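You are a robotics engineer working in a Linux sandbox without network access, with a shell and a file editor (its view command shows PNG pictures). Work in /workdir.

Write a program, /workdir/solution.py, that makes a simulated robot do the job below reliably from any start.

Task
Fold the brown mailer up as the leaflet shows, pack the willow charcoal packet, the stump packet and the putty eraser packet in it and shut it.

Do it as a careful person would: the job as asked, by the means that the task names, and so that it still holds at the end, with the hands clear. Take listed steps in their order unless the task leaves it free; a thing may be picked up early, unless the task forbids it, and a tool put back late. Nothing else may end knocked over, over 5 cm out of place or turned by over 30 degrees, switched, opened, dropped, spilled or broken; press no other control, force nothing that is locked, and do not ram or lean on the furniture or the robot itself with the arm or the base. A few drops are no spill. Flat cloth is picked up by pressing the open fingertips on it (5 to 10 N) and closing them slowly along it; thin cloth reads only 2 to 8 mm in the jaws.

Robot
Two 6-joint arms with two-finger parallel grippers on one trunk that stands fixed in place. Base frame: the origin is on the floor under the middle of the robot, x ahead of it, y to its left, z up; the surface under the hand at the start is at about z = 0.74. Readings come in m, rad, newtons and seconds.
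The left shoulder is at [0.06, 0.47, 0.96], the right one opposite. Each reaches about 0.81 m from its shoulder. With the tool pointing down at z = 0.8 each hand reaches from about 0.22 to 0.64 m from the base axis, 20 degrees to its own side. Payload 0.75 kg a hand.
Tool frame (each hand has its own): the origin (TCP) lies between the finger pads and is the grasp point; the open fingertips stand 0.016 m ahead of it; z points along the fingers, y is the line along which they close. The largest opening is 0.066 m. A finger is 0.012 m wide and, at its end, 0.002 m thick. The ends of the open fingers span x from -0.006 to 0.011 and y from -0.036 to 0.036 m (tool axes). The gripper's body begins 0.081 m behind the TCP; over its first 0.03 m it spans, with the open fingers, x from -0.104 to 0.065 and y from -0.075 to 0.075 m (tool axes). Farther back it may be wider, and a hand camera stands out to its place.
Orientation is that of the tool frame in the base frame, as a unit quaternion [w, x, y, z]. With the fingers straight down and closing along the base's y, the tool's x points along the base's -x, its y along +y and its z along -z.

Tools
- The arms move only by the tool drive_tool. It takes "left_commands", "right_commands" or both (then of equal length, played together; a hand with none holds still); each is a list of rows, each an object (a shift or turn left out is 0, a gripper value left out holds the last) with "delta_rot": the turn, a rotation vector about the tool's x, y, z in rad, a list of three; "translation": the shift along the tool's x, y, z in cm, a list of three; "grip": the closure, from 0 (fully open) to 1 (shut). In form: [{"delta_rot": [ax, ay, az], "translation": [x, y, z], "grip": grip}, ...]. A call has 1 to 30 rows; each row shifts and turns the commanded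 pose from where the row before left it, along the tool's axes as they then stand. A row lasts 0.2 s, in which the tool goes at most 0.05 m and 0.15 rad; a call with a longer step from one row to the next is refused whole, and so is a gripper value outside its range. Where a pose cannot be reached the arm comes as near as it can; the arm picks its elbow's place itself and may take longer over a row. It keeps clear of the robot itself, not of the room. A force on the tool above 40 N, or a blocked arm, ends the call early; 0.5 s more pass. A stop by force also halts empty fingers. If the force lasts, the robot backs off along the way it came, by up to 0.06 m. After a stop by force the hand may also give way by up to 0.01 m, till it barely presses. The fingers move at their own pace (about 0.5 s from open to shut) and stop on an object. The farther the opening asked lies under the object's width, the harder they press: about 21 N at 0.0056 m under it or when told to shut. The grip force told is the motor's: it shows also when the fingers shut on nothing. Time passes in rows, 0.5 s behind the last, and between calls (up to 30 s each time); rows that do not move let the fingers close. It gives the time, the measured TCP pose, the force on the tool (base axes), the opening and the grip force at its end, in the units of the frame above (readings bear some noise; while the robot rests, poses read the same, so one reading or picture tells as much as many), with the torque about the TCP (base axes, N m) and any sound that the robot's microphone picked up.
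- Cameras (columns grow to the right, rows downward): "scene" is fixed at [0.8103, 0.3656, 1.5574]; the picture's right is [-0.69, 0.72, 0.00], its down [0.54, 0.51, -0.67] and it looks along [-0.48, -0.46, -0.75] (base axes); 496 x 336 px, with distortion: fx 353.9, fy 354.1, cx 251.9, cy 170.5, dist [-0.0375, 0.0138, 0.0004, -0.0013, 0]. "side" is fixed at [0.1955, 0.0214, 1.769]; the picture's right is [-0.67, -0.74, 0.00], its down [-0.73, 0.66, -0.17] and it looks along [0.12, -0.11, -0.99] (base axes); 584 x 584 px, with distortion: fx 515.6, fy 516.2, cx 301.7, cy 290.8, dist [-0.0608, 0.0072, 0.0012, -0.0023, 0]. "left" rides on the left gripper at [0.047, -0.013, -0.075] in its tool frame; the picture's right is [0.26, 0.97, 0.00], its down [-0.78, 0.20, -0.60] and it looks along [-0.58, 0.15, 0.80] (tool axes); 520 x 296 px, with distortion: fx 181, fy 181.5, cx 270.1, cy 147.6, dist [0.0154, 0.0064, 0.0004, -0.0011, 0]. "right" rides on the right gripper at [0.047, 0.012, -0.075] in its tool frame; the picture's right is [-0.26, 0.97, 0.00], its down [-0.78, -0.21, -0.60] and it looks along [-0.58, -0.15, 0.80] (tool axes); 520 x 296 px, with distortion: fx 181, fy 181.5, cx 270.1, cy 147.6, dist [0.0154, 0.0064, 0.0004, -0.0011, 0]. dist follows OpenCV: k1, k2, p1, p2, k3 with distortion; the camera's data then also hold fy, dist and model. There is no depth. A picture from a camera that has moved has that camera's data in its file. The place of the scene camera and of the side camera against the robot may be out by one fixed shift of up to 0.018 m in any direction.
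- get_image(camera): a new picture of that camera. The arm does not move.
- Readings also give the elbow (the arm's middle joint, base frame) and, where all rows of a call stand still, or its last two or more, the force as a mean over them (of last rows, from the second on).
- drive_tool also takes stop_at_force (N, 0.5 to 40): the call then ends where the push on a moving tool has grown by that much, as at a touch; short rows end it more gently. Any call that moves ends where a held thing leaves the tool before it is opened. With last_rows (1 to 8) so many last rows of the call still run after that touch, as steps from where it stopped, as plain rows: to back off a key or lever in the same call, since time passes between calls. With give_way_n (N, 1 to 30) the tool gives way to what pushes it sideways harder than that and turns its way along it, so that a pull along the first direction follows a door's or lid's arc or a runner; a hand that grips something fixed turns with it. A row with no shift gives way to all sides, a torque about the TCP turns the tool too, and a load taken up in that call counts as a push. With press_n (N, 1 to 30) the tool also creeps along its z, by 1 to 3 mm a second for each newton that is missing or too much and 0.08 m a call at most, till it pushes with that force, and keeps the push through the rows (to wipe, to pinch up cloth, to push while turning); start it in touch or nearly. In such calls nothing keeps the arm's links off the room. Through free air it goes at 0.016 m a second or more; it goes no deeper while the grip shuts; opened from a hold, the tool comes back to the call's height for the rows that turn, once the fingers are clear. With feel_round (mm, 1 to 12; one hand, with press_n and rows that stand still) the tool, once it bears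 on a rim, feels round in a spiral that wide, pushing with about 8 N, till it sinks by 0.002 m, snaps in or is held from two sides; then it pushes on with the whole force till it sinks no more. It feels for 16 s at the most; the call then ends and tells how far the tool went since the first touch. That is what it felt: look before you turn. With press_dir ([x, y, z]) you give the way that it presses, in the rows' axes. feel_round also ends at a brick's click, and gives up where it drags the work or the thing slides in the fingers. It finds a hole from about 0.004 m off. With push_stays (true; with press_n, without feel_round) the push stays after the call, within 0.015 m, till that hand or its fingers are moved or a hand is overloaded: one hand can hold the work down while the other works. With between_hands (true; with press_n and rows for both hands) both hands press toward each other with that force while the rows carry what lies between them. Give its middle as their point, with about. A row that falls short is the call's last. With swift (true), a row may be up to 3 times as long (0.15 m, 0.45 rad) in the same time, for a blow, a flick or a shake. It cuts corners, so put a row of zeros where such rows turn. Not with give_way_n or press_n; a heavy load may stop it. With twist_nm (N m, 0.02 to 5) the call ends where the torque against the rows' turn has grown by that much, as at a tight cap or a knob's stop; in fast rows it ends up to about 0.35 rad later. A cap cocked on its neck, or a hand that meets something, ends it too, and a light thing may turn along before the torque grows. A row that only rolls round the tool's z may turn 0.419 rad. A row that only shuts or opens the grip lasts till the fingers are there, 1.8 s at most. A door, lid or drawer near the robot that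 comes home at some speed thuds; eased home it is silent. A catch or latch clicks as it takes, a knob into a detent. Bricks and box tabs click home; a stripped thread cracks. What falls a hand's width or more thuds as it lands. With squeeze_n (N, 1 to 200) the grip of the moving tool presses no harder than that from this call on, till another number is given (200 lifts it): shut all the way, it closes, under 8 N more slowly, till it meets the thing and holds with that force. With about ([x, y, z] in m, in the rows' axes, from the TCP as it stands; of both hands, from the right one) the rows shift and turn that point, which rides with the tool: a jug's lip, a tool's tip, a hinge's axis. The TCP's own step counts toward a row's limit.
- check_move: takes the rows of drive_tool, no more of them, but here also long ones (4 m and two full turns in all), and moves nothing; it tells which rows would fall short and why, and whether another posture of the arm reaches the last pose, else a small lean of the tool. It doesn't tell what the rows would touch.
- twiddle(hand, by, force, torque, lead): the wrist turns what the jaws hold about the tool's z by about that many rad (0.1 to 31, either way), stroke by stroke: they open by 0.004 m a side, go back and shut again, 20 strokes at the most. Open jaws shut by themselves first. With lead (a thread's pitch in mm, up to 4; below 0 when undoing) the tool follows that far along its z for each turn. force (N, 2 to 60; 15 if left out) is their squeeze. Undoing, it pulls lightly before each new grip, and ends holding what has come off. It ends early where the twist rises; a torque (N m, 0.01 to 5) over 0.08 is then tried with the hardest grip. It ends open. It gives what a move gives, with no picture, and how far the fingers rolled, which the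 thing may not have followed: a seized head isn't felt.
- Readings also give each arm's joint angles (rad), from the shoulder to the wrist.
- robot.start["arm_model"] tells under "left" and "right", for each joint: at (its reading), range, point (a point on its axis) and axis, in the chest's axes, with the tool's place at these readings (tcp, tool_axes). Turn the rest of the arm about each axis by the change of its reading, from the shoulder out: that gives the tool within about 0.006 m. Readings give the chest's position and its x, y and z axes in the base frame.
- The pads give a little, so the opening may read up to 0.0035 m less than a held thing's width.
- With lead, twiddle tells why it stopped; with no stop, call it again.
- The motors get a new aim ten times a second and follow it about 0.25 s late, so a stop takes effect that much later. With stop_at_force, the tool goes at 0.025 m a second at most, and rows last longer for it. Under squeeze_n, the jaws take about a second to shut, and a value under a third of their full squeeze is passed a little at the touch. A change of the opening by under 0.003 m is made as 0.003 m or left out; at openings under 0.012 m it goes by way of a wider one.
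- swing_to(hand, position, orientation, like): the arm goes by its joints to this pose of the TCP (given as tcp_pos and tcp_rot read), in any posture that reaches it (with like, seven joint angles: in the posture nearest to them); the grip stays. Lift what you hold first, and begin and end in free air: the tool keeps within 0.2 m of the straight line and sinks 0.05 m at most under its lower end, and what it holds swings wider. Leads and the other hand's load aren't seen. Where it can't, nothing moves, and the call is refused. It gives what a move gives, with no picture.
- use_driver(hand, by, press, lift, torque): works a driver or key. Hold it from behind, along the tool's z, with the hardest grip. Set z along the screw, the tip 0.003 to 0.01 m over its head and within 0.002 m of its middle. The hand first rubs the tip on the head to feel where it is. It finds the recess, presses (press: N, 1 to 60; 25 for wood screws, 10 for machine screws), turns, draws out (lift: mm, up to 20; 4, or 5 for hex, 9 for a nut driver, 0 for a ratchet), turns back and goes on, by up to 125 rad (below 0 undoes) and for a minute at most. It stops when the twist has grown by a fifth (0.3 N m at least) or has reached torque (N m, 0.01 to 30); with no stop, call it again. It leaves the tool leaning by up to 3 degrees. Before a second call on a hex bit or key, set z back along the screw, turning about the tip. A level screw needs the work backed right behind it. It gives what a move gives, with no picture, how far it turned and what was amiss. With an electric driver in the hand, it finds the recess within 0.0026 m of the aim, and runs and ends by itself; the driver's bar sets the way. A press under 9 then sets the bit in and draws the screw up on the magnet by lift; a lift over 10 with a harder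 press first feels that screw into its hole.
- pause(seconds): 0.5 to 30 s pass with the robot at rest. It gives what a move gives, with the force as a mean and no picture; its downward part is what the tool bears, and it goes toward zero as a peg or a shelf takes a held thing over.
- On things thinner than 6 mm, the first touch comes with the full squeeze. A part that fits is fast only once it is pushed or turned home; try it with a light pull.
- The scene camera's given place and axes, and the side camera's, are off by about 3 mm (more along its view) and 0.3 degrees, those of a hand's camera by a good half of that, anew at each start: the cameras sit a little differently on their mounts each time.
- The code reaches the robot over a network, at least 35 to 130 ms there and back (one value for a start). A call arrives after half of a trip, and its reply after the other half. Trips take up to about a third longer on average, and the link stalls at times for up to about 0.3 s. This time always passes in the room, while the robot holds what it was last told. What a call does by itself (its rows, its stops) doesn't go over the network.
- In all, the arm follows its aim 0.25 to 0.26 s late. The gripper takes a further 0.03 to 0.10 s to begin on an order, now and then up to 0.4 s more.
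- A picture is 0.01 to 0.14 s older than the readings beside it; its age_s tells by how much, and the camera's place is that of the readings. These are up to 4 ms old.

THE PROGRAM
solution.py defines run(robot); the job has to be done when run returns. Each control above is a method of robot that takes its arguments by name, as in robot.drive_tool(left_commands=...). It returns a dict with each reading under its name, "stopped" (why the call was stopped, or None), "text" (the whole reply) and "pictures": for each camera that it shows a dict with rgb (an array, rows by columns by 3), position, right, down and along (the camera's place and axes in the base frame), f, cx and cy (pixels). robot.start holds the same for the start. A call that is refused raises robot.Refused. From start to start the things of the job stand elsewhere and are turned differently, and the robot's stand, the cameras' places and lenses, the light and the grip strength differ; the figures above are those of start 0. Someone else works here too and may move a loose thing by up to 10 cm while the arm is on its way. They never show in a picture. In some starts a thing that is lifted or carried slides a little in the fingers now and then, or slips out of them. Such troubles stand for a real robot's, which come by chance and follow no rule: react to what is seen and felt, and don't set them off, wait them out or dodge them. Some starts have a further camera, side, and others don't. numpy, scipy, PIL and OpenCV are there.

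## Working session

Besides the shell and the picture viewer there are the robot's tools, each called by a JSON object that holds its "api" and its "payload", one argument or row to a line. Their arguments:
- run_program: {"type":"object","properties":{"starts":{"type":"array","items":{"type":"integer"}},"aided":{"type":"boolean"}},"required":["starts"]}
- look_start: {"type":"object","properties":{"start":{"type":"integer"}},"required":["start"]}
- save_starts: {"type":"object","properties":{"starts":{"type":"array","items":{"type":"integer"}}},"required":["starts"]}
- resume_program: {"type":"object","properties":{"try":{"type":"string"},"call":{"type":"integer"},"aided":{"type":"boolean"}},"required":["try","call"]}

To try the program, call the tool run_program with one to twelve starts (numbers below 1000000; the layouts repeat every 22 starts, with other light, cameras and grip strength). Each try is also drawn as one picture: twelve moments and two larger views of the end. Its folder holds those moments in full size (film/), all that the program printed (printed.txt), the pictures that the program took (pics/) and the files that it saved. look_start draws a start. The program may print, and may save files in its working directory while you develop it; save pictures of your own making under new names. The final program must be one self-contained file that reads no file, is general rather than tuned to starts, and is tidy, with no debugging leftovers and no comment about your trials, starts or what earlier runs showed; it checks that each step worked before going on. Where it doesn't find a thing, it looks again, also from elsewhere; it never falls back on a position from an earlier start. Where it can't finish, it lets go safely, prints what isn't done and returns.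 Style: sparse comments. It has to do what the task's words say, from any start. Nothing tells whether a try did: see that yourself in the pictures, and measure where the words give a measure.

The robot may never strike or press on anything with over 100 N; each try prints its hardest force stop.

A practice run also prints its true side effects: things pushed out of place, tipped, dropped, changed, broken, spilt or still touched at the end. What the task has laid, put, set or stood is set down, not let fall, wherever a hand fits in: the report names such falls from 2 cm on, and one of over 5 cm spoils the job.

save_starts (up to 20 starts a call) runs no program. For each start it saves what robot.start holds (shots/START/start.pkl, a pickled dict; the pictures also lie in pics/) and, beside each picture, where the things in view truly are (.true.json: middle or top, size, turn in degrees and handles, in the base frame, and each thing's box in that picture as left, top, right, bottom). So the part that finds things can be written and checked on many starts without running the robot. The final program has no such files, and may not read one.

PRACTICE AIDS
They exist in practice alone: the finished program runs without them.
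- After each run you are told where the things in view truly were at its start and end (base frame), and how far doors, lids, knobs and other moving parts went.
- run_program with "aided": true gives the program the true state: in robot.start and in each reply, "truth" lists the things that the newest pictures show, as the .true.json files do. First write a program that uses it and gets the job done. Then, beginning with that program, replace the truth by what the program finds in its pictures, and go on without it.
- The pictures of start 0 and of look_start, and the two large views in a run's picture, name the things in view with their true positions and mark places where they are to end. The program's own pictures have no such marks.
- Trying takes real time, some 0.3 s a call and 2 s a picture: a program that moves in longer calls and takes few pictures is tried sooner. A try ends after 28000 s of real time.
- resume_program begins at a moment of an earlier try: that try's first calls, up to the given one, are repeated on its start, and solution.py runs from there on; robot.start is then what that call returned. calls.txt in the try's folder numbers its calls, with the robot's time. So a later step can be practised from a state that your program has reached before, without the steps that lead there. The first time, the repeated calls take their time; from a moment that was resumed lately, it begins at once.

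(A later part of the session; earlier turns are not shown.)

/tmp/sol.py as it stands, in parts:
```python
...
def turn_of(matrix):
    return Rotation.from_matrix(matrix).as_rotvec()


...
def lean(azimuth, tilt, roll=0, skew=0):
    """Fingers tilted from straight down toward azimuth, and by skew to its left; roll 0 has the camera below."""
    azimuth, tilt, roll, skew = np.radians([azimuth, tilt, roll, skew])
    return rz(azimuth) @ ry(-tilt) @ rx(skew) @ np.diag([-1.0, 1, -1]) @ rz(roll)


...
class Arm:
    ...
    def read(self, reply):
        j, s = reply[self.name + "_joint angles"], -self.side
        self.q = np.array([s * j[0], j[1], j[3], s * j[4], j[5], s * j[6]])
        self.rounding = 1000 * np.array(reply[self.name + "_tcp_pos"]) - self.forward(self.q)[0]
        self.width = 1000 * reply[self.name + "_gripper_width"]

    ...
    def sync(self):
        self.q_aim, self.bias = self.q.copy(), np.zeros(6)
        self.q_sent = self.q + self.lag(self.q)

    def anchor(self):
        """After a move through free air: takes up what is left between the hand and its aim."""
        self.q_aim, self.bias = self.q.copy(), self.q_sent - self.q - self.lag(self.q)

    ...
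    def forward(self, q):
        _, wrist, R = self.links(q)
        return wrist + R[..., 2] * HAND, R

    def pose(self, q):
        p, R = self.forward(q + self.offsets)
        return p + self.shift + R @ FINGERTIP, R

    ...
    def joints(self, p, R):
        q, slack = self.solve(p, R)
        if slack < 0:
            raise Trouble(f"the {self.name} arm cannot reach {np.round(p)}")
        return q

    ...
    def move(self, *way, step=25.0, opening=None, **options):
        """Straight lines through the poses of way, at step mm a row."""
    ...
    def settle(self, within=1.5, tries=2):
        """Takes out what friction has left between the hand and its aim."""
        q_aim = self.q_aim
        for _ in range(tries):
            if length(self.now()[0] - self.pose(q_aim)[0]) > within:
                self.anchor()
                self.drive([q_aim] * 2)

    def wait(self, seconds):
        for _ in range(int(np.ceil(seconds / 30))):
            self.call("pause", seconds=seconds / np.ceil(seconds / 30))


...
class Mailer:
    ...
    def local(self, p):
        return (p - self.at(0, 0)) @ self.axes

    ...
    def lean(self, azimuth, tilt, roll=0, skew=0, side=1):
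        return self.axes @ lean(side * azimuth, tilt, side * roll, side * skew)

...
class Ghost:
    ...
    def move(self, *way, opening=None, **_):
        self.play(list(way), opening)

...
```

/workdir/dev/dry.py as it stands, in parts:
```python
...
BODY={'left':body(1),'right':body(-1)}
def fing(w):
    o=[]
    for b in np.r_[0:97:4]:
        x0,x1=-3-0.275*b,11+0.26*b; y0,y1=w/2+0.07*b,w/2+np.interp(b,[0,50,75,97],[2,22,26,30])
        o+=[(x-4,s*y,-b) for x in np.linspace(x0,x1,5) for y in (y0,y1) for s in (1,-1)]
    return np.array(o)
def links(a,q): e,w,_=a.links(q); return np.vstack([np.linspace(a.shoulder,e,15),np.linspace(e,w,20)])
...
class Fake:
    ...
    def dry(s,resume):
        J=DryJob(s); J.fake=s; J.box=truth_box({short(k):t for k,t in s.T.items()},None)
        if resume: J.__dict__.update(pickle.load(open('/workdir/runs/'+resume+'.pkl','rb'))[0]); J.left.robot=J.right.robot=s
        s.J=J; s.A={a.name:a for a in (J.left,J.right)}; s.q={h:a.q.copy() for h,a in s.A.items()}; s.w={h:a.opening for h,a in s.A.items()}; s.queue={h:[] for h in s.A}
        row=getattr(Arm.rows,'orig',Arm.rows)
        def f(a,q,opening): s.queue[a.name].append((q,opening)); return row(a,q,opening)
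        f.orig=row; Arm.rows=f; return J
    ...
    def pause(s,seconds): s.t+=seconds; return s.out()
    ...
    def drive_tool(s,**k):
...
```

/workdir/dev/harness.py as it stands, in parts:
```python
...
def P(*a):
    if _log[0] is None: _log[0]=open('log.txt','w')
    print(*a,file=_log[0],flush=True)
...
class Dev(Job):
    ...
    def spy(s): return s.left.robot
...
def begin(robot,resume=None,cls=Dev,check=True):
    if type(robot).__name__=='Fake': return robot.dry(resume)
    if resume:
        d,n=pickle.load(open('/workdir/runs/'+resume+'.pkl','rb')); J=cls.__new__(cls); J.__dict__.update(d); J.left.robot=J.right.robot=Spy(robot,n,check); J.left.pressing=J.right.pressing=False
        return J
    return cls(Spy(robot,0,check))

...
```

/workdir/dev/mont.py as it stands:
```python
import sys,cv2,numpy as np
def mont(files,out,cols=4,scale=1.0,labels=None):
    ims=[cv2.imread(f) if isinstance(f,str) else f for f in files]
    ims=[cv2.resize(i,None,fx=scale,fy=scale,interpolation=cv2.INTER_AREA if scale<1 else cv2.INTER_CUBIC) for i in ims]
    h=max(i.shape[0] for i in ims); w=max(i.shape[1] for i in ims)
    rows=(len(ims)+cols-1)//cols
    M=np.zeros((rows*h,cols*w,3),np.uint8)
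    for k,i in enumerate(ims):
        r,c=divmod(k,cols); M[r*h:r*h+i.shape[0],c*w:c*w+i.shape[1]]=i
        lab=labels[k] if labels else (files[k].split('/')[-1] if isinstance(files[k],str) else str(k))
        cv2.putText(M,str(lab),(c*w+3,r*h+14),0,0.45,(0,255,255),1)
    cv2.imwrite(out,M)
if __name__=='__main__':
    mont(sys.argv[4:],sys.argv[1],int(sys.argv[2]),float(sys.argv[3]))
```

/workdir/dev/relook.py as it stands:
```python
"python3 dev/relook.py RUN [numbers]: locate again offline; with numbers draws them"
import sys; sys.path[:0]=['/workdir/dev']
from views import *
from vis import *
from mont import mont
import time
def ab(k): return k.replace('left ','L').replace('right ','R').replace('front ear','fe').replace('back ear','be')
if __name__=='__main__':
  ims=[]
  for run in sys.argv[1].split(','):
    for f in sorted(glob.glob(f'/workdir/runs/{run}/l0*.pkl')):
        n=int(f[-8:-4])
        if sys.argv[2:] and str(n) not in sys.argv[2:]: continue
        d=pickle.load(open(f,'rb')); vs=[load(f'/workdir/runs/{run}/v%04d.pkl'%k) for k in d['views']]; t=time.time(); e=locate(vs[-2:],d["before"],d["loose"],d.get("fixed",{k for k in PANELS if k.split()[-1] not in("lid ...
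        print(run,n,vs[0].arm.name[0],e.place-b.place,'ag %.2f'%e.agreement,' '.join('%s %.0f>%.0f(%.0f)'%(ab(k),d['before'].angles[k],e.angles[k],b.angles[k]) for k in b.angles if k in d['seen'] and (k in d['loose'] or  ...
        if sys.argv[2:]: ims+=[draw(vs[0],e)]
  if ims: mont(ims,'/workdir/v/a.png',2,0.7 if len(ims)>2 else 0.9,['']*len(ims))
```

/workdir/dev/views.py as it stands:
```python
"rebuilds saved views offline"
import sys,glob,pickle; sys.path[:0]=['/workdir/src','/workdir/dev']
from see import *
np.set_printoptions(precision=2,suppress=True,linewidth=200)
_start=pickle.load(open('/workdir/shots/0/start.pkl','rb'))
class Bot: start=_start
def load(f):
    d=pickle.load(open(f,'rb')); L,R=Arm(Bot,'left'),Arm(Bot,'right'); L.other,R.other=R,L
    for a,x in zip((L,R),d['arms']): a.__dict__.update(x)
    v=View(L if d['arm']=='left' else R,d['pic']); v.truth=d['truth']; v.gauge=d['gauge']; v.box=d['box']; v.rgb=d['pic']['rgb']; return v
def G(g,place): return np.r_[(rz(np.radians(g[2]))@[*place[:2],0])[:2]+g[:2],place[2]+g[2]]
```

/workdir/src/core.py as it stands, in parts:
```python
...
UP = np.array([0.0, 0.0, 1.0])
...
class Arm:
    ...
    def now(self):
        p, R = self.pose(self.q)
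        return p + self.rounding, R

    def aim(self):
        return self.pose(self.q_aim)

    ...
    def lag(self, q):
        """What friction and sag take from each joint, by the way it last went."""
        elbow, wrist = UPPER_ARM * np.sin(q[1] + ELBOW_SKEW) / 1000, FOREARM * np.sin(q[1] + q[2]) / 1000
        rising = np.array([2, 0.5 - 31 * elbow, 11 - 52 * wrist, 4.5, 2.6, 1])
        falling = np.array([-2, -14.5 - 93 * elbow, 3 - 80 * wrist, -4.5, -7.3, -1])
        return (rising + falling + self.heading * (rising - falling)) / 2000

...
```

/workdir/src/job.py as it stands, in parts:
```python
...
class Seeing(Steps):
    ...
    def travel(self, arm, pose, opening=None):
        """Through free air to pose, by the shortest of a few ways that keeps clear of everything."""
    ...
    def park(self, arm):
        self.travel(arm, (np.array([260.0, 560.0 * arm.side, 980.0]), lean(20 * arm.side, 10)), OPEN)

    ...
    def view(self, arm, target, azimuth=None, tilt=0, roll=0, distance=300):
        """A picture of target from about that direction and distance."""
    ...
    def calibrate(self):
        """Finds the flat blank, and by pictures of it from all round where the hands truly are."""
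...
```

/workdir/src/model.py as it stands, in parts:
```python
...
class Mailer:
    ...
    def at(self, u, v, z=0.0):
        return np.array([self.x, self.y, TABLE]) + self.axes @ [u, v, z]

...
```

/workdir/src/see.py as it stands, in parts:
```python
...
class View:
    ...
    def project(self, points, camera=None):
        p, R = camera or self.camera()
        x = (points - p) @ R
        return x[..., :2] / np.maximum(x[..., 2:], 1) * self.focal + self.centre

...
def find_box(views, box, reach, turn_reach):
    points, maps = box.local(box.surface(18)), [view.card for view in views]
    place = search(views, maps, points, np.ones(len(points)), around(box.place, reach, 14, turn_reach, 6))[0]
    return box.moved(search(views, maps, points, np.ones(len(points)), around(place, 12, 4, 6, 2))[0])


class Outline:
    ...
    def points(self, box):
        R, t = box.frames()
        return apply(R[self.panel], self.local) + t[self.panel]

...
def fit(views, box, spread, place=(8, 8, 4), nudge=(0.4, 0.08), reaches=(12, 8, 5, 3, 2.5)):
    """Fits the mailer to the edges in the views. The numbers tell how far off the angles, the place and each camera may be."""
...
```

```bash
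cd /workdir; cat > /tmp/t2.py <<'E'
import sys; sys.path[:0]=['/workdir/dev','/workdir/src']
from views import *
from job import *
import dry, glob
def cl(a,q,w):
    p,R=a.pose(q); return dry.BODY[a.name][0]@R.T+p,dry.fing(w)@R.T+p,dry.links(a,q)
for run,vn in (('089_start44',330),('089_start44',372),('089_start65',329),('089_start65',372),('089_start58',0),('089_start53',0),('089_start46',0),('089_start47',0),('089_start48',0),('089_start55',0),('089_start56',0)):
    if not vn:
        L=open(f'/workdir/runs/{run}/log.txt').read().split('SAVED right_side')[1]; n=int(L.split('down #')[1].split()[0]); vn=max(k for k in [int(f[-8:-4]) for f in glob.glob(f'/workdir/runs/{run}/v0*.pkl')] if k<n)
    v=load(f'/workdir/runs/{run}/v%04d.pkl'%vn); R_,L_=v.arm,v.arm.other; box=v.box
    R=box.lean(90,22,180); o=[]
    for z in (100,85,50,10):
        q=R_.joints(box.at(-3,5,z),R)
        off=(R_.offsets,R_.shift,L_.offsets,L_.shift)
        r=[]
        for raw in (0,1):
            if raw: R_.offsets=L_.offsets=np.zeros(6); R_.shift=L_.shift=np.zeros(3)
            b,f,l=cl(R_,q,40); b2,f2,l2=cl(L_,L_.q,3); d,i=cKDTree(np.vstack([b2,f2])).query(np.vstack([b,f])); k=d.argmin()
            N=dry.BODY['right'][1]+['finger']*999
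            r.append('%.0f %s-%s'%(d.min(),N[k],N[i[k]]))
        R_.offsets,R_.shift,L_.offsets,L_.shift=off
        o.append(f'z{z}: '+' / '.join(r))
    print(run,vn,box.local(L_.now()[0]).round(),' | '.join(o))
E
python3 /tmp/t2.py
```

```text
089_start44 330 [-51.  32.  46.] z100: 36 finger-finger / 29 finger-cam | z85: 31 finger-finger / 31 finger-cam | z50: 15 cam-cam / 33 finger-finger | z10: 21 finger-finger / 32 finger-finger
089_start44 372 [-52.  36.  48.] z100: 40 finger-finger / 33 finger-cam | z85: 35 finger-finger / 36 finger-cam | z50: 20 cam-cam / 38 finger-finger | z10: 26 finger-finger / 36 finger-finger
089_start65 329 [-51.  34.  47.] z100: 38 finger-finger / 53 finger-finger | z85: 33 finger-finger / 47 finger-finger | z50: 18 cam-cam / 35 finger-finger | z10: 23 finger-finger / 35 finger-finger
089_start65 372 [-51.  36.  49.] z100: 39 finger-finger / 54 finger-finger | z85: 34 finger-finger / 48 finger-finger | z50: 19 cam-cam / 37 finger-finger | z10: 25 finger-finger / 38 finger-finger
089_start58 329 [-51.  35.  48.] z100: 39 finger-finger / 31 finger-cam | z85: 34 finger-finger / 32 finger-finger | z50: 19 cam-cam / 25 cam-cam | z10: 25 finger-finger / 25 finger-finger
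089_start53 389 [-51.  37.  48.] z100: 40 finger-finger / 27 finger-finger | z85: 35 finger-finger / 20 finger-finger | z50: 20 cam-cam / 10 finger-finger | z10: 26 finger-finger / 16 finger-finger
089_start46 328 [-51.  34.  47.] z100: 38 finger-finger / 33 finger-cam | z85: 33 finger-finger / 32 finger-finger | z50: 18 cam-cam / 18 cam-cam | z10: 23 finger-finger / 22 finger-finger
089_start47 324 [-52.  35.  47.] z100: 39 finger-finger / 41 finger-cam | z85: 34 finger-finger / 36 finger-finger | z50: 19 cam-cam / 21 cam-cam | z10: 24 finger-finger / 26 finger-finger
089_start48 359 [-50.  31.  48.] z100: 35 finger-finger / 46 finger-finger | z85: 30 finger-finger / 39 finger-finger | z50: 15 cam-cam / 29 finger-finger | z10: 20 finger-finger / 31 finger-finger
089_start55 324 [-50.  34.  46.] z100: 38 finger-finger / 29 finger-cam | z85: 33 finger-finger / 28 finger-finger | z50: 16 cam-cam / 18 cam-cam | z10: 23 finger-finger / 21 finger-finger
089_start56 321 [-49.  34.  47.] z100: 38 finger-finger / 36 finger-cam | z85: 33 finger-finger / 33 finger-finger | z50: 17 cam-cam / 16 cam-cam | z10: 23 finger-finger / 24 finger-finger
```

```bash
cd /workdir; cat > /tmp/t3.py <<'E'
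import sys; sys.path[:0]=['/workdir/dev','/workdir/src']
from views import *
from job import *
import glob
def one(run,lo=0):
    fs=sorted(glob.glob(f'/workdir/runs/{run}/v0*.pkl'))[lo:lo+14]
    vs=[load(f) for f in fs]; L=vs[0].arm; R=L.other
    for a in (L,R): a.offsets,a.shift,a.mount=np.zeros(6),np.zeros(3),np.zeros(6)
    box0=vs[0].box; outlines=[]
    for v in vs:
        v.arm=L if v.arm.name=='left' else R
        box=find_box([v],box0,*((56,12) if outlines else (182,54)))
        box,o=fit([v],box,{},place=(0.01,0.01,0.01),nudge=(30,6),reaches=(16,12,8,5,3,2.5))
        outlines+=o; box0,err=calibrate((L,R),outlines,box0 if len(outlines)>1 else box)
    e=[np.median(abs(((o.view.project(o.points(box0))-o.seen)*o.normals).sum(1)[o.clear>0.5])) for o in outlines]
    print(run,lo,np.array(e),'ages',[round(pickle.load(open(f,'rb'))['pic'].get('age_s',-1),2) for f in fs])
import multiprocessing as mp
with mp.Pool(2) as p: p.starmap(one,[('089_start51',0),('089_start51',14),('089_start53',0),('089_start53',14),('089_start44',0),('089_start58',0)])
E
nproc; time python3 /tmp/t3.py
```

```text
2
089_start51 0 [0.32 0.31 0.45 0.77 0.35 0.45 0.2  0.97 0.39 0.38 0.25 0.41 0.36 0.21] ages [0.12, 0.12, 0.1, 0.13, 0.11, 0.1, 0.13, 0.13, 0.12, 0.12, 0.11, 0.1, 0.12, 0.12]
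089_start53 14 [0.3  0.25 0.24 0.3  0.3  0.28 0.39 0.29 0.77 0.21 0.25 0.32 0.27 0.34] ages [0.12, 0.11, 0.12, 0.11, 0.12, 0.1, 0.1, 0.12, 0.12, 0.12, 0.1, 0.11, 0.11, 0.13]
089_start44 0 [0.3  0.25 0.29 0.25 0.3  0.24 0.24 0.26 0.24 0.22 0.25 0.24 0.29 0.25] ages [0.04, 0.04, 0.03, 0.03, 0.02, 0.05, 0.05, 0.03, 0.02, 0.03, 0.04, 0.04, 0.05, 0.05]
089_start51 14 [0.32 0.4  0.41 0.65 0.3  0.73 0.26 0.25 0.44 0.18 0.26 0.54 0.24 0.43] ages [0.1, 0.12, 0.13, 0.13, 0.1, 0.13, 0.12, 0.13, 0.12, 0.11, 0.12, 0.1, 0.12, 0.1]
089_start53 0 [0.3  0.23 0.28 0.43 0.24 0.73 0.28 0.2  1.17 0.21 0.25 0.52 0.29 0.25] ages [0.11, 0.1, 0.12, 0.12, 0.12, 0.12, 0.11, 0.12, 0.11, 0.12, 0.12, 0.12, 0.1, 0.1]
089_start58 0 [0.24 0.22 0.22 0.34 0.3  0.27 0.23 0.21 0.24 0.2  0.14 0.33 0.31 0.16] ages [0.03, 0.04, 0.05, 0.02, 0.04, 0.03, 0.03, 0.05, 0.02, 0.03, 0.04, 0.04, 0.02, 0.03]
real	0m14.673s
user	0m27.999s
sys	0m0.590s
```

```bash
cd /workdir; python3 dev/relook.py 089_start58 513 516 532; cat dev/vis.py | head -40
```

```text
089_start58 513 l [ 0.06  0.47 -0.03] ag 0.70 lid -41>-43(-40) tuck 68>30(66) 1.2s
089_start58 516 l [ 0.18 -0.06 -0.23] ag 0.62 lid -43>-58(-40) tuck 30>29(66) 0.6s
089_start58 532 l [-1.46  0.45  0.42] ag 0.63 lid -58>-42(-39) tuck 29>69(66) 1.0s
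import sys; sys.path[:0]=['/workdir/src','/workdir/dev']
from see import *
def picture(view,s=2):
    im=np.clip(np.exp(view.colour)-10,0,255).astype(np.uint8)[:,:,::-1].copy(); im=cv2.resize(im,None,fx=s,fy=s,interpolation=cv2.INTER_CUBIC)
    c,_=cv2.findContours(cv2.resize(view.free,None,fx=s,fy=s,interpolation=cv2.INTER_NEAREST).astype(np.uint8),cv2.RETR_LIST,cv2.CHAIN_APPROX_SIMPLE); cv2.drawContours(im,c,-1,(255,0,255),1); return im
def dots(im,px,col,s=2,r=1):
    for p in px: cv2.circle(im,tuple(np.int32(np.clip((p+0.5)*s-0.5,-1e4,1e4)*8)),r*8,col,-1,cv2.LINE_AA,3)
def draw(view,box,s=2,outline=None):
    im=picture(view,s); o=outline or Outline(view,box,view.camera()); dots(im,o.pixels[o.outer],(0,255,0),s); dots(im,o.pixels[~o.outer],(255,255,0),s); return im
class Bot:
    def __init__(s,start): s.start=start
def arms(start):
    b=Bot(start); L,R=Arm(b,'left'),Arm(b,'right'); L.other,R.other=R,L; return L,R
```

View /workdir/v/a.png

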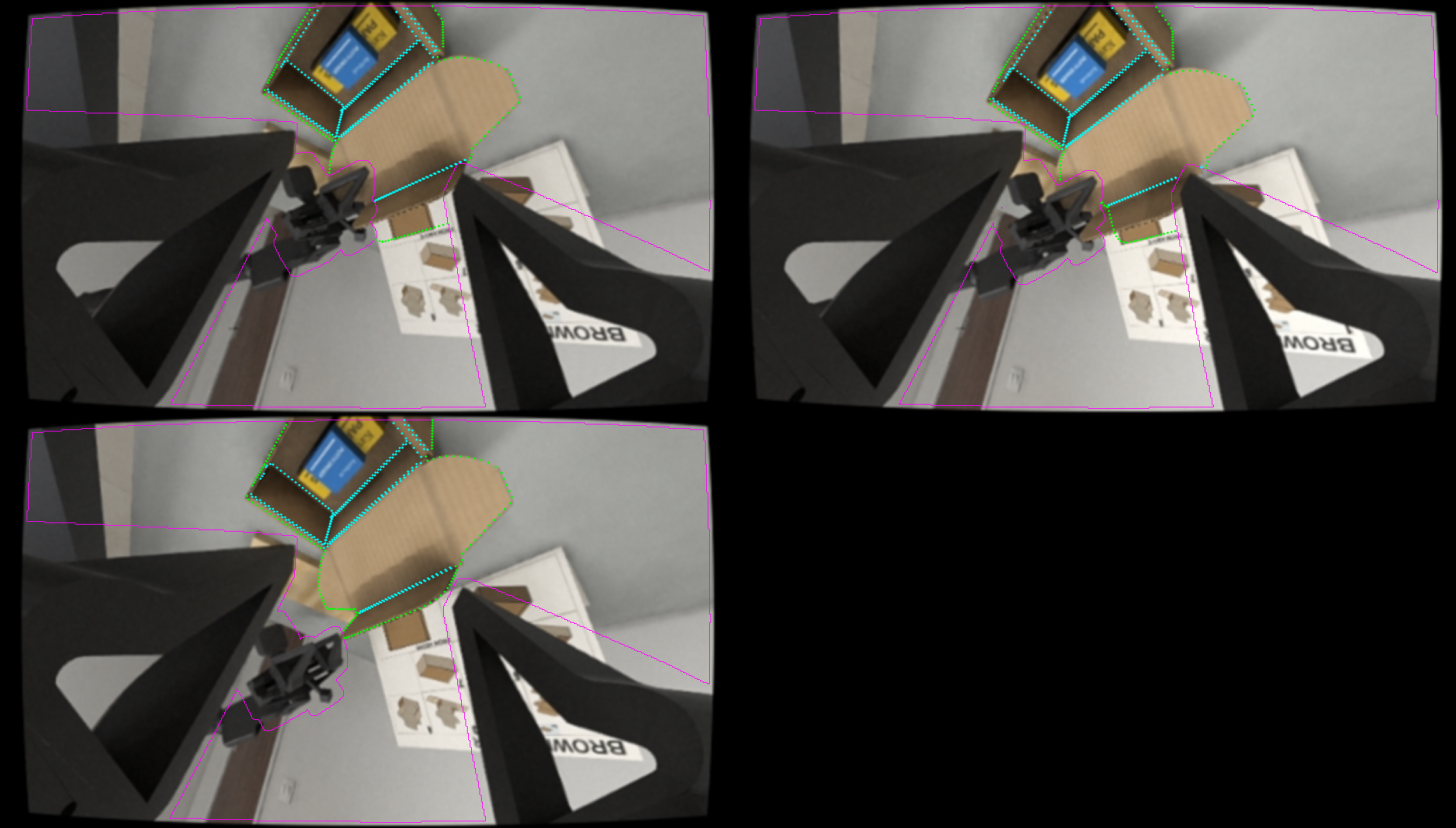

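```bash
cd /workdir
cat > solution.py <<'E'
import sys; sys.path.insert(0,'/workdir/dev')
from harness import *
@guarded
def run(robot):
    J=begin(robot,check=False); L,R=J.left,J.right
    def st(tag):
        r=J.spy.pause(seconds=1); L.read(r); R.read(r)
        P(tag,'L',L.now()[0],r['left_contact_force'],'R',R.now()[0],r['right_contact_force'])
    def wiggle(a):
        rows=[{'translation':[0,0,z]} for z in (-2,0,0,2,0,0,0)]
        J.spy.drive_tool(**{a.name+'_commands':rows})
    J.travel(L,(np.array([450.,250,900]),lean(0,0))); J.travel(R,(np.array([450.,-250,900]),lean(0,0))); st('there')
    wiggle(L); wiggle(R); st('wiggled')
    wiggle(L); wiggle(R); st('wiggled')
    for k in range(2):
        r=J.spy.drive_tool(left_commands=[{'translation':[0,0.3,0]}]*3+[{'translation':[0,-0.3,0]}]*3+[{'translation':[0,0,-0.5]}]*3,stop_at_force=0.5); P(r['stopped']); st('stopped')
        wiggle(L); wiggle(R); st('wiggled')
        wiggle(L); wiggle(R); st('wiggled')
    P('lag',L.forward(L.q+L.lag(L.q))[0]-L.forward(L.q)[0])
    p,Rr=R.aim(); R.sync(); R.move((np.array([380.,-100,900]),Rr))
    for k in range(3):
        R.move((np.array([380.,-100,900]),Rr)); R.wait(1); R.anchor()
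        q=R.joints(np.array([372.,100,830]),lean(85,22,180)); J.park(L); J.travel(R,(np.array([360.,-75,855]),lean(85,22,180)))
        with suppress(Trouble): R.move((np.array([372.,100,840]),lean(85,22,180)),(np.array([372.,100,825]),lean(85,22,180)))
        P('err',R.now()[0]-[372,100,825]); R.wait(0.5); P('   ',R.now()[0]-[372,100,825]); R.wait(0.5); P('   ',R.now()[0]-[372,100,825])
        R.move((np.array([360.,-75,900]),lean(85,22,180))); J.travel(R,(np.array([380.,-100,900]),Rr))
E
```

```text
(no output)
```

{"api": "run_program", "payload": {
  "starts": [44],
  "aided": true
}}

```text
start 44: the program ran to its end; ended at 100 s after 53 calls; force stops 0; side effects: none; picture: runs/090_start44/film.png
truly, at the start (base frame, m): brown mailer middle [0.308, 0.128, 0.741], turned -89.0 degrees; willow charcoal packet middle [0.372, -0.363, 0.766], turned -179.0 degrees; brown mailer inside top [0.312, 0.128, 0.743], turned -89.0 degrees; stump packet middle [0.37, -0.278, 0.766], turned -179.0 degrees; putty eraser packet middle [0.369, -0.193, 0.766], turned -179.0 degrees; goods board middle [0.37, -0.278, 0.749], turned -179.0 degrees; brown mailer right outer wall middle [0.311, 0.008, 0.741], turned to -0.0 degrees (shut 90.0, open 0.0); brown mailer right back ear middle [0.392, 0.022, 0.741], turned to 0.0 degrees (shut 90.0, open 0.0); brown mailer back wall middle [0.391, 0.13, 0.741], turned to -0.0 degrees (shut 90.0, open 0.0); brown mailer right wall top middle [0.311, -0.027, 0.741], turned to -0.0 degrees (shut 90.0, open 0.0); brown mailer right front ear middle [0.229, 0.019, 0.741], turned to -0.0 degrees (shut 90.0, open 0.0); brown mailer front wall middle [0.226, 0.126, 0.741], turned to 0.0 degrees (shut 90.0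, open 0.0); brown mailer right inner wall middle [0.312, -0.061, 0.741], turned to -0.0 degrees (shut 90.0, open 0.0); brown mailer right lid wing middle [0.475, 0.031, 0.741], turned to 0.0 degrees (shut 90.0, open 0.0); brown mailer lid middle [0.473, 0.131, 0.741], turned to -0.0 degrees (shut 90.0, open 0.0); brown mailer left back ear middle [0.388, 0.237, 0.741], turned to 0.0 degrees (shut 90.0, open 0.0)
truly, at the end (base frame, m): brown mailer middle [0.308, 0.128, 0.741], turned -89.0 degrees; willow charcoal packet middle [0.372, -0.363, 0.766], turned -179.0 degrees; brown mailer inside top [0.312, 0.128, 0.743], turned -89.0 degrees; stump packet middle [0.37, -0.278, 0.766], turned -179.0 degrees; putty eraser packet middle [0.369, -0.193, 0.766], turned -179.0 degrees; brown mailer right inner wall middle [0.312, -0.061, 0.741], turned to -0.0 degrees (shut 90.0, open 0.0); brown mailer right wall top middle [0.311, -0.027, 0.741], turned to -0.0 degrees (shut 90.0, open 0.0); brown mailer right back ear middle [0.392, 0.022, 0.741], turned to 0.0 degrees (shut 90.0, open 0.0); brown mailer right outer wall middle [0.311, 0.008, 0.741], turned to -0.0 degrees (shut 90.0, open 0.0); brown mailer right lid wing middle [0.475, 0.031, 0.741], turned to 0.0 degrees (shut 90.0, open 0.0); goods board middle [0.37, -0.278, 0.749], turned -179.0 degrees; brown mailer right front ear middle [0.229, 0.019, 0.741], turned to -0.0 degrees (shut 90.0, open 0.0); brown mailer back wall middle [0.391, 0.13, 0.741], turned to -0.0 degrees (shut 90.0, open 0.0); brown mailer lid middle [0.473, 0.131, 0.741], turned to -0.0 degrees (shut 90.0, open 0.0); brown mailer front wall middle [0.226, 0.126, 0.741], turned to 0.0 degrees (shut 90.0, open 0.0); brown mailer tuck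 flap middle [0.55, 0.133, 0.741], turned to -0.0 degrees (shut 90.0, open 0.0)
truly, parts that move: brown mailer right outer wall turns from 90 (shut) to 0 (open) degrees: -0 at the start, -0 to -0 on the way, -0 at the end; brown mailer right back ear turns from 90 (shut) to 0 (open) degrees: 0 at the start, 0 to 0 on the way, 0 at the end; brown mailer back wall turns from 90 (shut) to 0 (open) degrees: -0 at the start, -0 to -0 on the way, -0 at the end; brown mailer right wall top turns from 90 (shut) to 0 (open) degrees: -0 at the start, -0 to -0 on the way, -0 at the end; brown mailer right front ear turns from 90 (shut) to 0 (open) degrees: -0 at the start, -0 to -0 on the way, -0 at the end; brown mailer front wall turns from 90 (shut) to 0 (open) degrees: 0 at the start, 0 to 0 on the way, 0 at the end; brown mailer right inner wall turns from 90 (shut) to 0 (open) degrees: -0 at the start, -0 to -0 on the way, -0 at the end; brown mailer right lid wing turns from 90 (shut) to 0 (open) degrees: 0 at the start, 0 to 0 on the way, 0 at the end
```

```bash
cd /workdir; cat runs/090_start44/log.txt
```

```text
there L [450.5 251.3 899.4] [13.2, -8.0, -1.9] R [ 451.4 -251.3  899.4] [-8.9, -4.9, 0.7]
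wiggled L [451.1 251.1 908. ] [2.5, -1.0, 3.5] R [ 455.3 -248.9  901.3] [-0.4, 0.3, 4.2]
wiggled L [452.3 250.4 908.4] [0.9, -1.1, 4.5] R [ 453.8 -250.1  898.5] [4.3, 2.2, 2.8]
  call 10 ["stopped in row 2 (left hand): the force on the tool changed by as much as was asked; the commanded pose now lies on the row's line, as far along as the tool got"]
stopped in row 2 (left hand): the force on the tool changed by as much as was asked; the commanded pose now lies on the row's line, as far along as the tool got
stopped L [451.5 251.5 907.7] [-7.2, 4.9, -1.7] R [ 453.6 -250.2  898.5] [-5.5, -1.3, -1.8]
wiggled L [453.  250.7 911. ] [3.9, -2.0, 2.5] R [ 453.9 -250.2  900.9] [4.1, 2.6, 2.9]
wiggled L [452.2 251.2 910.8] [3.6, -1.7, 2.0] R [ 454.4 -249.9  901.7] [3.4, 2.1, 2.4]
  call 18 ["stopped in row 2 (left hand): the force on the tool changed by as much as was asked; the commanded pose now lies on the row's line, as far along as the tool got"]
stopped in row 2 (left hand): the force on the tool changed by as much as was asked; the commanded pose now lies on the row's line, as far along as the tool got
stopped L [451.5 253.1 910.4] [-8.3, 4.9, -2.5] R [ 454.6 -249.8  901.6] [2.7, 0.8, 1.3]
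wiggled L [453.  251.2 914. ] [2.8, -1.0, 2.5] R [ 454.9 -249.4  904.3] [3.6, 2.8, 3.8]
wiggled L [452.5 251.7 914.1] [1.9, -1.6, 4.4] R [ 455.8 -249.   905.1] [2.7, 1.3, 3.0]
lag [ 3.3 -0.8 14.5]
err [-1.9 -4.1 -3.2]
    [-2.2 -3.6 -3.6]
    [-1.9 -3.6 -3.6]
err [-4.2 -2.1 -2.9]
    [-4.4 -2.4 -5. ]
    [-4.4 -2.4 -5.2]
err [-4.8 -0.2  0.3]
    [-4.7 -0.2 -0.6]
    [-4.7 -0.3 -0.9]
```

```bash
cd /workdir; cat > solution.py <<'E'
import sys; sys.path.insert(0,'/workdir/dev')
from harness import *
@guarded
def run(robot):
    J=begin(robot,check=True); L,R=J.left,J.right
    for run,n in (('089_start44',330),('089_start44',372),('089_start65',329)):
        d=pickle.load(open('/workdir/runs/%s/v%04d.pkl'%(run,n),'rb')); box=d['box']
        J.park(R)
        for a,x in zip((L,R),d['arms']): a.offsets,a.shift=x['offsets'],x['shift']
        p,Rl=L.pose(d['arms'][0]['q']); J.travel(L,(p+UP*60,Rl),0); L.anchor(); L.move((p,Rl)); L.settle()
        P(run,n,'L',np.degrees(L.q),np.degrees(d['arms'][0]['q']))
        Rr=box.lean(90,22,180); J.travel(R,(box.at(-15,-170,115),Rr),39); over=box.at(-3,5,100)
        try: R.move((over,Rr),(over-UP*15,Rr))
        except Trouble as t: P(t)
        P('at',box.local(R.now()[0]),np.degrees(turn_of(Rr.T@R.now()[1])))
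        with suppress(Trouble): R.move((box.at(-3,5,30),Rr),step=8)
        P('at',box.local(R.now()[0]),np.degrees(turn_of(Rr.T@R.now()[1])))
        with suppress(Trouble): R.move((box.at(-3,5,120),Rr),(box.at(-15,-170,135),Rr))
E
```

```text
(no output)
```

{"api": "run_program", "payload": {
  "starts": [44],
  "aided": true
}}

```text
start 44: the program ran to its end; ended at 59 s after 42 calls; force stops 0; side effects: none; picture: runs/091_start44/film.png
truly, at the start (base frame, m): brown mailer middle [0.308, 0.128, 0.741], turned -89.0 degrees; willow charcoal packet middle [0.372, -0.363, 0.766], turned -179.0 degrees; brown mailer inside top [0.312, 0.128, 0.743], turned -89.0 degrees; stump packet middle [0.37, -0.278, 0.766], turned -179.0 degrees; putty eraser packet middle [0.369, -0.193, 0.766], turned -179.0 degrees; goods board middle [0.37, -0.278, 0.749], turned -179.0 degrees; brown mailer right outer wall middle [0.311, 0.008, 0.741], turned to -0.0 degrees (shut 90.0, open 0.0); brown mailer right back ear middle [0.392, 0.022, 0.741], turned to 0.0 degrees (shut 90.0, open 0.0); brown mailer back wall middle [0.391, 0.13, 0.741], turned to -0.0 degrees (shut 90.0, open 0.0); brown mailer right wall top middle [0.311, -0.027, 0.741], turned to -0.0 degrees (shut 90.0, open 0.0); brown mailer right front ear middle [0.229, 0.019, 0.741], turned to -0.0 degrees (shut 90.0, open 0.0); brown mailer front wall middle [0.226, 0.126, 0.741], turned to 0.0 degrees (shut 90.0, open 0.0); brown mailer right inner wall middle [0.312, -0.061, 0.741], turned to -0.0 degrees (shut 90.0, open 0.0); brown mailer right lid wing middle [0.475, 0.031, 0.741], turned to 0.0 degrees (shut 90.0, open 0.0); brown mailer lid middle [0.473, 0.131,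 0.741], turned to -0.0 degrees (shut 90.0, open 0.0); brown mailer left back ear middle [0.388, 0.237, 0.741], turned to 0.0 degrees (shut 90.0, open 0.0)
truly, at the end (base frame, m): brown mailer middle [0.308, 0.128, 0.741], turned -89.0 degrees; willow charcoal packet middle [0.372, -0.363, 0.766], turned -179.0 degrees; brown mailer inside top [0.312, 0.128, 0.743], turned -89.0 degrees; stump packet middle [0.37, -0.278, 0.766], turned -179.0 degrees; putty eraser packet middle [0.369, -0.193, 0.766], turned -179.0 degrees; brown mailer back wall middle [0.391, 0.13, 0.741], turned to -0.0 degrees (shut 90.0, open 0.0); brown mailer left back ear middle [0.388, 0.237, 0.741], turned to 0.0 degrees (shut 90.0, open 0.0); brown mailer left outer wall middle [0.306, 0.248, 0.741], turned to -0.0 degrees (shut 90.0, open 0.0); brown mailer front wall middle [0.226, 0.126, 0.741], turned to 0.0 degrees (shut 90.0, open 0.0); brown mailer lid middle [0.473, 0.131, 0.741], turned to -0.0 degrees (shut 90.0, open 0.0); brown mailer left wall top middle [0.305, 0.283, 0.741], turned to -0.0 degrees (shut 90.0, open 0.0); brown mailer right inner wall middle [0.312, -0.061, 0.741], turned to -0.0 degrees (shut 90.0, open 0.0); brown mailer left lid wing middle [0.471, 0.231, 0.741], turned to 0.0 degrees (shut 90.0, open 0.0); brown mailer left front ear middle [0.225, 0.234, 0.741], turned to -0.0 degrees (shut 90.0, open 0.0); brown mailer right wall top middle [0.311, -0.027, 0.741], turned to -0.0 degrees (shut 90.0, open 0.0); brown mailer right back ear middle [0.392, 0.022, 0.741], turned to 0.0 degrees (shut 90.0, open 0.0)
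truly, parts that move: brown mailer right outer wall turns from 90 (shut) to 0 (open) degrees: -0 at the start, -0 to -0 on the way, -0 at the end; brown mailer right back ear turns from 90 (shut) to 0 (open) degrees: 0 at the start, 0 to 0 on the way, 0 at the end; brown mailer back wall turns from 90 (shut) to 0 (open) degrees: -0 at the start, -0 to -0 on the way, -0 at the end; brown mailer right wall top turns from 90 (shut) to 0 (open) degrees: -0 at the start, -0 to -0 on the way, -0 at the end; brown mailer right front ear turns from 90 (shut) to 0 (open) degrees: -0 at the start, -0 to -0 on the way, -0 at the end; brown mailer front wall turns from 90 (shut) to 0 (open) degrees: 0 at the start, 0 to 0 on the way, 0 at the end; brown mailer right inner wall turns from 90 (shut) to 0 (open) degrees: -0 at the start, -0 to -0 on the way, -0 at the end; brown mailer right lid wing turns from 90 (shut) to 0 (open) degrees: 0 at the start, 0 to 0 on the way, 0 at the end
```

```bash
cd /workdir; cat runs/091_start44/log.txt
```

```text
089_start44 330 L [-34.4  27.  120.8 -68.7  40.4 -55.5] [-34.3  27.3 120.4 -68.5  40.8 -55.4]
at [-5.   1.7 81.4] [ 0.2 -0.1 -0.2]
at [-5.4  2.9 26.4] [0.4 0.2 0.3]
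089_start44 372 L [-33.3  27.  120.7 -68.9  40.2 -56. ] [-33.4  27.  120.7 -69.4  40.2 -55.3]
at [-5.6  4.3 81.2] [ 0.3 -0.1  0. ]
at [-7.9  1.8 26. ] [ 0.7 -0.3 -0. ]
089_start65 329 L [-32.4  25.5 122.  -76.8  36.6 -56.6] [-32.3  25.9 121.8 -76.7  37.  -56.4]
at [-5.9  2.9 81.2] [ 0.2 -0.1  0.1]
at [-6.7  4.  26.9] [ 0.5 -0.2  0.1]
```

```bash
cd /workdir; sed -n 316,334p src/steps.py | cat -n | sed 's/^ *\([0-9]*\)/\1+315/' ; sed -n 328,350p runs/089_start65/calls.txt; head -3 runs/089_start65/calls.txt; for s in 46 47 48 53 55 56 58 59 60; do grep -A40 "SAVED right_side" runs/089_start$s/log.txt | grep -m1 "down #" | cut -c1-220; done
```

```text
1+315	    def set_down(self, p, R):
2+315	        arm = self.right
3+315	        over = np.r_[p[:2], TABLE + 100]
4+315	        arm.move((over, R), (over - UP * 15, R))
5+315	        arm.anchor()
6+315	        arm.move((p + UP * 10, R), (p, R), step=6)
7+315	        arm.settle(2)
8+315	        self.tips("down", arm)
9+315	        arm.jaws(arm.width + 8, rows=2)
10+315	        arm.load = arm.load[:0]
11+315	        arm.move((over + UP * 20, R), step=12)
12+315	
13+315	    def put(self, level, tilt):
14+315	        arm, box = self.right, self.box
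15+315	        R = box.lean(90, tilt, 180)
16+315	        self.travel(arm, (box.at(-15, -170, 115), R))
17+315	        self.set_down(box.at(-3, 5, level + 7), R)
18+315	        arm.move((box.at(-15, -150, 135), R))
19+315	
328 732.8 s drive_tool
329 732.9 s get_image
330 733.9 s drive_tool
331 735.7 s drive_tool
332 737.7 s drive_tool
333 739.6 s drive_tool
334 740.6 s drive_tool
335 743.0 s drive_tool
336 746.3 s drive_tool
337 747.9 s drive_tool
338 750.5 s drive_tool
339 751.6 s drive_tool
340 754.1 s drive_tool
341 755.1 s drive_tool
342 756.1 s drive_tool
343 756.2 s get_image
344 757.5 s drive_tool
345 759.7 s drive_tool
346 761.1 s drive_tool
347 762.4 s drive_tool
348 763.8 s drive_tool
349 765.0 s drive_tool
350 766.5 s drive_tool
1 4.2 s drive_tool
2 6.1 s drive_tool
3 6.2 s get_image
    down #338 (376 94 -8.9) back=89 Rfe=90 Rtop=94 Rinner=85 tips [16.2  6.5 11.9] [-22.8   6.4  11.7] w 39.0 err [0.6 0.5 2. ] F [1.1, -1.3, 6.7]
    down #334 (374 93 -7.5) back=89 Rfe=90 Rinner=89 tips [15.4  6.7 11.6] [-23.8   7.1  11.9] w 39.2 err [-0.4  0.2  2. ] F [2.8, 4.4, 7.1]
    down #368 (373 92 -7.9) back=89 Rfe=90 Router=90 Rtop=94 Rinner=85 tips [15.5  6.8 11.4] [-23.6   6.6  11.2] w 39.1 err [-1.1  0.5  1.5] F [-7.7, -11.6, 5.0]
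    down #398 (374 92 -7.6) Rfe=90 Rinner=89 tips [16.1  4.2 11.1] [-23.    4.1  10.9] w 39.1 err [-0.1 -0.6  1.2] F [12.2, 22.2, -5.7]
    down #334 (373 94 -7.7) back=89 Rfe=90 Rinner=91 tips [15.9  3.6  7.9] [-23.3   3.4   8.2] w 39.2 err [ 1.3 -1.9 -1.7] F [-9.3, -19.3, 6.6]
    down #331 (376 94 -7.6) back=89 Rfe=90 Rtop=85 Rinner=94 tips [16.1  4.6  9.8] [-22.6   4.4   9.8] w 38.7 err [ 2.3 -1.   0. ] F [-2.7, -9.6, 8.8]
    down #340 (375 95 -7.2) back=89 Rfe=90 Rinner=88 tips [15.4  2.9  9. ] [-23.8   3.    8.9] w 39.2 err [ 1.6 -1.7 -0.9] F [10.0, 13.1, -4.6]
    down #367 (376 95 -7.3) back=89 Rfe=90 Rinner=93 tips [17.3  6.7 10.8] [-21.8   6.8  10.5] w 39.1 err [1.6 0.6 0.8] F [5.0, 6.6, 6.9]
    down #343 (375 96 -6.9) back=89 Rfe=90 Rinner=85 tips [16.1  5.3  9.3] [-22.9   4.9   9. ] w 39.0 err [ 1.4  0.1 -0.6] F [4.9, 6.6, 5.9]
```

```bash
cd /workdir; ls runs/089_start44/film runs/089_start48/pics | tr '\n' ' ' | grep -o -E "(3[5-9][0-9]_[a-z]+.png|[^ ]*s.png)" | tr '\n' ' '; ls runs/089_start44/film; cat dev/mont.py
```

```text
00_0s.png 01_80s.png 02_130s.png 03_217s.png 04_356s.png 05_466s.png 06_551s.png 07_638s.png 08_703s.png 09_809s.png 10_825s.png 11_859s.png 352_right.png 354_right.png 358_right.png 361_right.png 363_right.png 367_right.png 371_right.png 372_scene.png 376_scene.png 379_right.png 380_scene.png 382_right.png 386_right.png 387_scene.png 389_right.png 391_right.png 00_0s.png
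01_80s.png
02_130s.png
03_217s.png
04_356s.png
05_466s.png
06_551s.png
07_638s.png
08_703s.png
09_809s.png
10_825s.png
11_859s.png
import sys,cv2,numpy as np
def mont(files,out,cols=4,scale=1.0,labels=None):
    ims=[cv2.imread(f) if isinstance(f,str) else f for f in files]
    ims=[cv2.resize(i,None,fx=scale,fy=scale,interpolation=cv2.INTER_AREA if scale<1 else cv2.INTER_CUBIC) for i in ims]
    h=max(i.shape[0] for i in ims); w=max(i.shape[1] for i in ims)
    rows=(len(ims)+cols-1)//cols
    M=np.zeros((rows*h,cols*w,3),np.uint8)
    for k,i in enumerate(ims):
        r,c=divmod(k,cols); M[r*h:r*h+i.shape[0],c*w:c*w+i.shape[1]]=i
        lab=labels[k] if labels else (files[k].split('/')[-1] if isinstance(files[k],str) else str(k))
        cv2.putText(M,str(lab),(c*w+3,r*h+14),0,0.45,(0,255,255),1)
    cv2.imwrite(out,M)
if __name__=='__main__':
    mont(sys.argv[4:],sys.argv[1],int(sys.argv[2]),float(sys.argv[3]))
```

```bash
cd /workdir; python3 dev/mont.py v/a.png 2 1.3 runs/089_start44/film/09_809s.png runs/089_start48/pics/367_right.png runs/089_start44/pics/381_right.png runs/089_start65/pics/381_right.png 2>&1 || ls runs/089_start44/pics | grep -E "^3[78].*png"
```

```text
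[ WARN:0@0.021] global loadsave.cpp:275 findDecoder imread_('runs/089_start44/pics/381_right.png'): can't open/read file: check file path/integrity
[ WARN:0@0.021] global loadsave.cpp:275 findDecoder imread_('runs/089_start65/pics/381_right.png'): can't open/read file: check file path/integrity
Traceback (most recent call last):
  File "/workdir/dev/mont.py", line 14, in <module>
    mont(sys.argv[4:],sys.argv[1],int(sys.argv[2]),float(sys.argv[3]))
    ~~~~^^^^^^^^^^^^^^^^^^^^^^^^^^^^^^^^^^^^^^^^^^^^^^^^^^^^^^^^^^^^^^
  File "/workdir/dev/mont.py", line 4, in mont
    ims=[cv2.resize(i,None,fx=scale,fy=scale,interpolation=cv2.INTER_AREA if scale<1 else cv2.INTER_CUBIC) for i in ims]
         ~~~~~~~~~~^^^^^^^^^^^^^^^^^^^^^^^^^^^^^^^^^^^^^^^^^^^^^^^^^^^^^^^^^^^^^^^^^^^^^^^^^^^^^^^^^^^^^^^
cv2.error: OpenCV(4.12.0) /io/opencv/modules/imgproc/src/resize.cpp:4208: error: (-215:Assertion failed) !ssize.empty() in function 'resize'

375_right.png
388_right.png
389_scene.png
```

View /workdir/v/a.png

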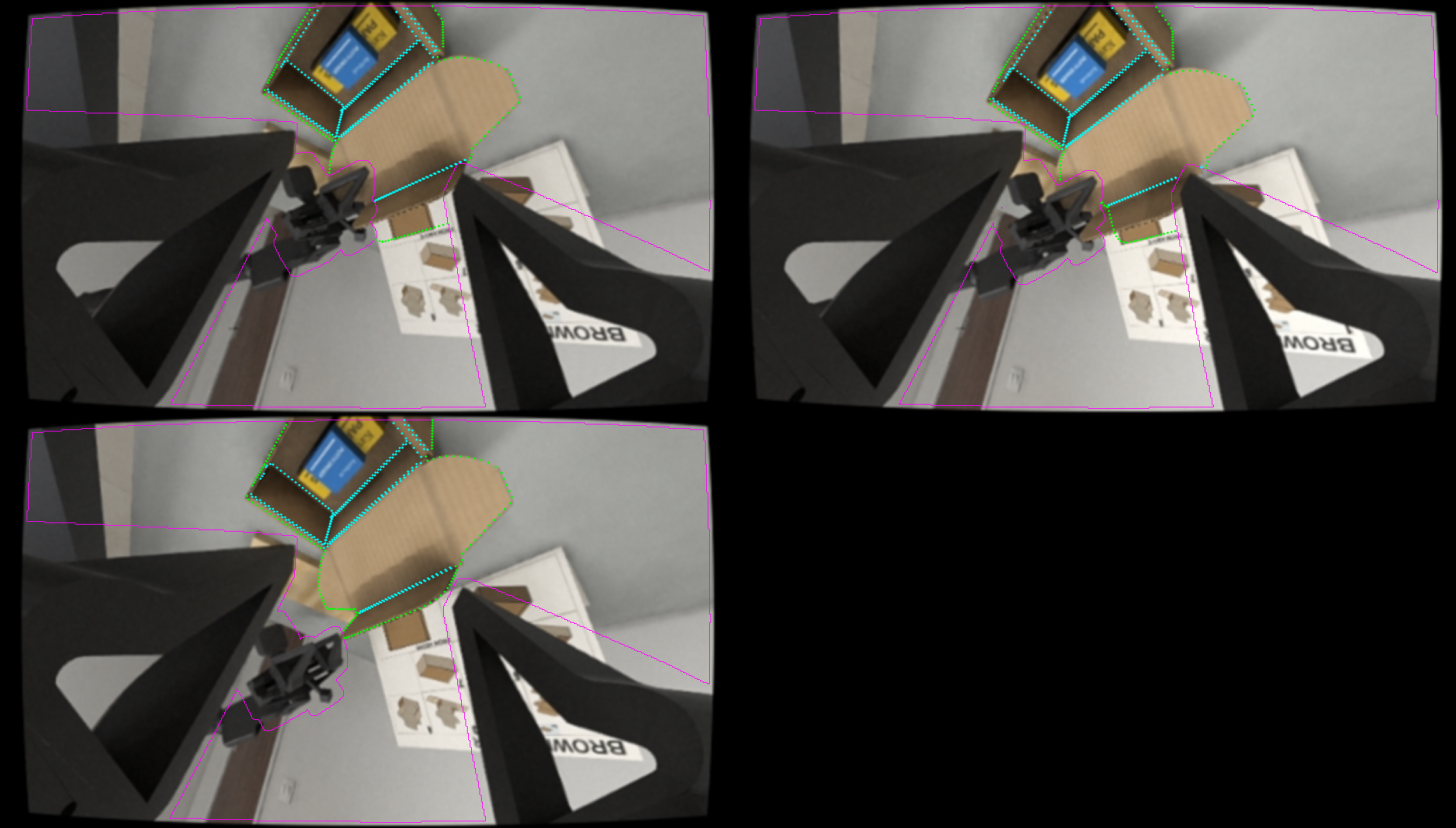

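```bash
cd /workdir; python3 dev/mont.py v/a.png 2 1.2 runs/089_start44/film/09_809s.png runs/089_start48/pics/371_right.png
```

```text
(no output)
```

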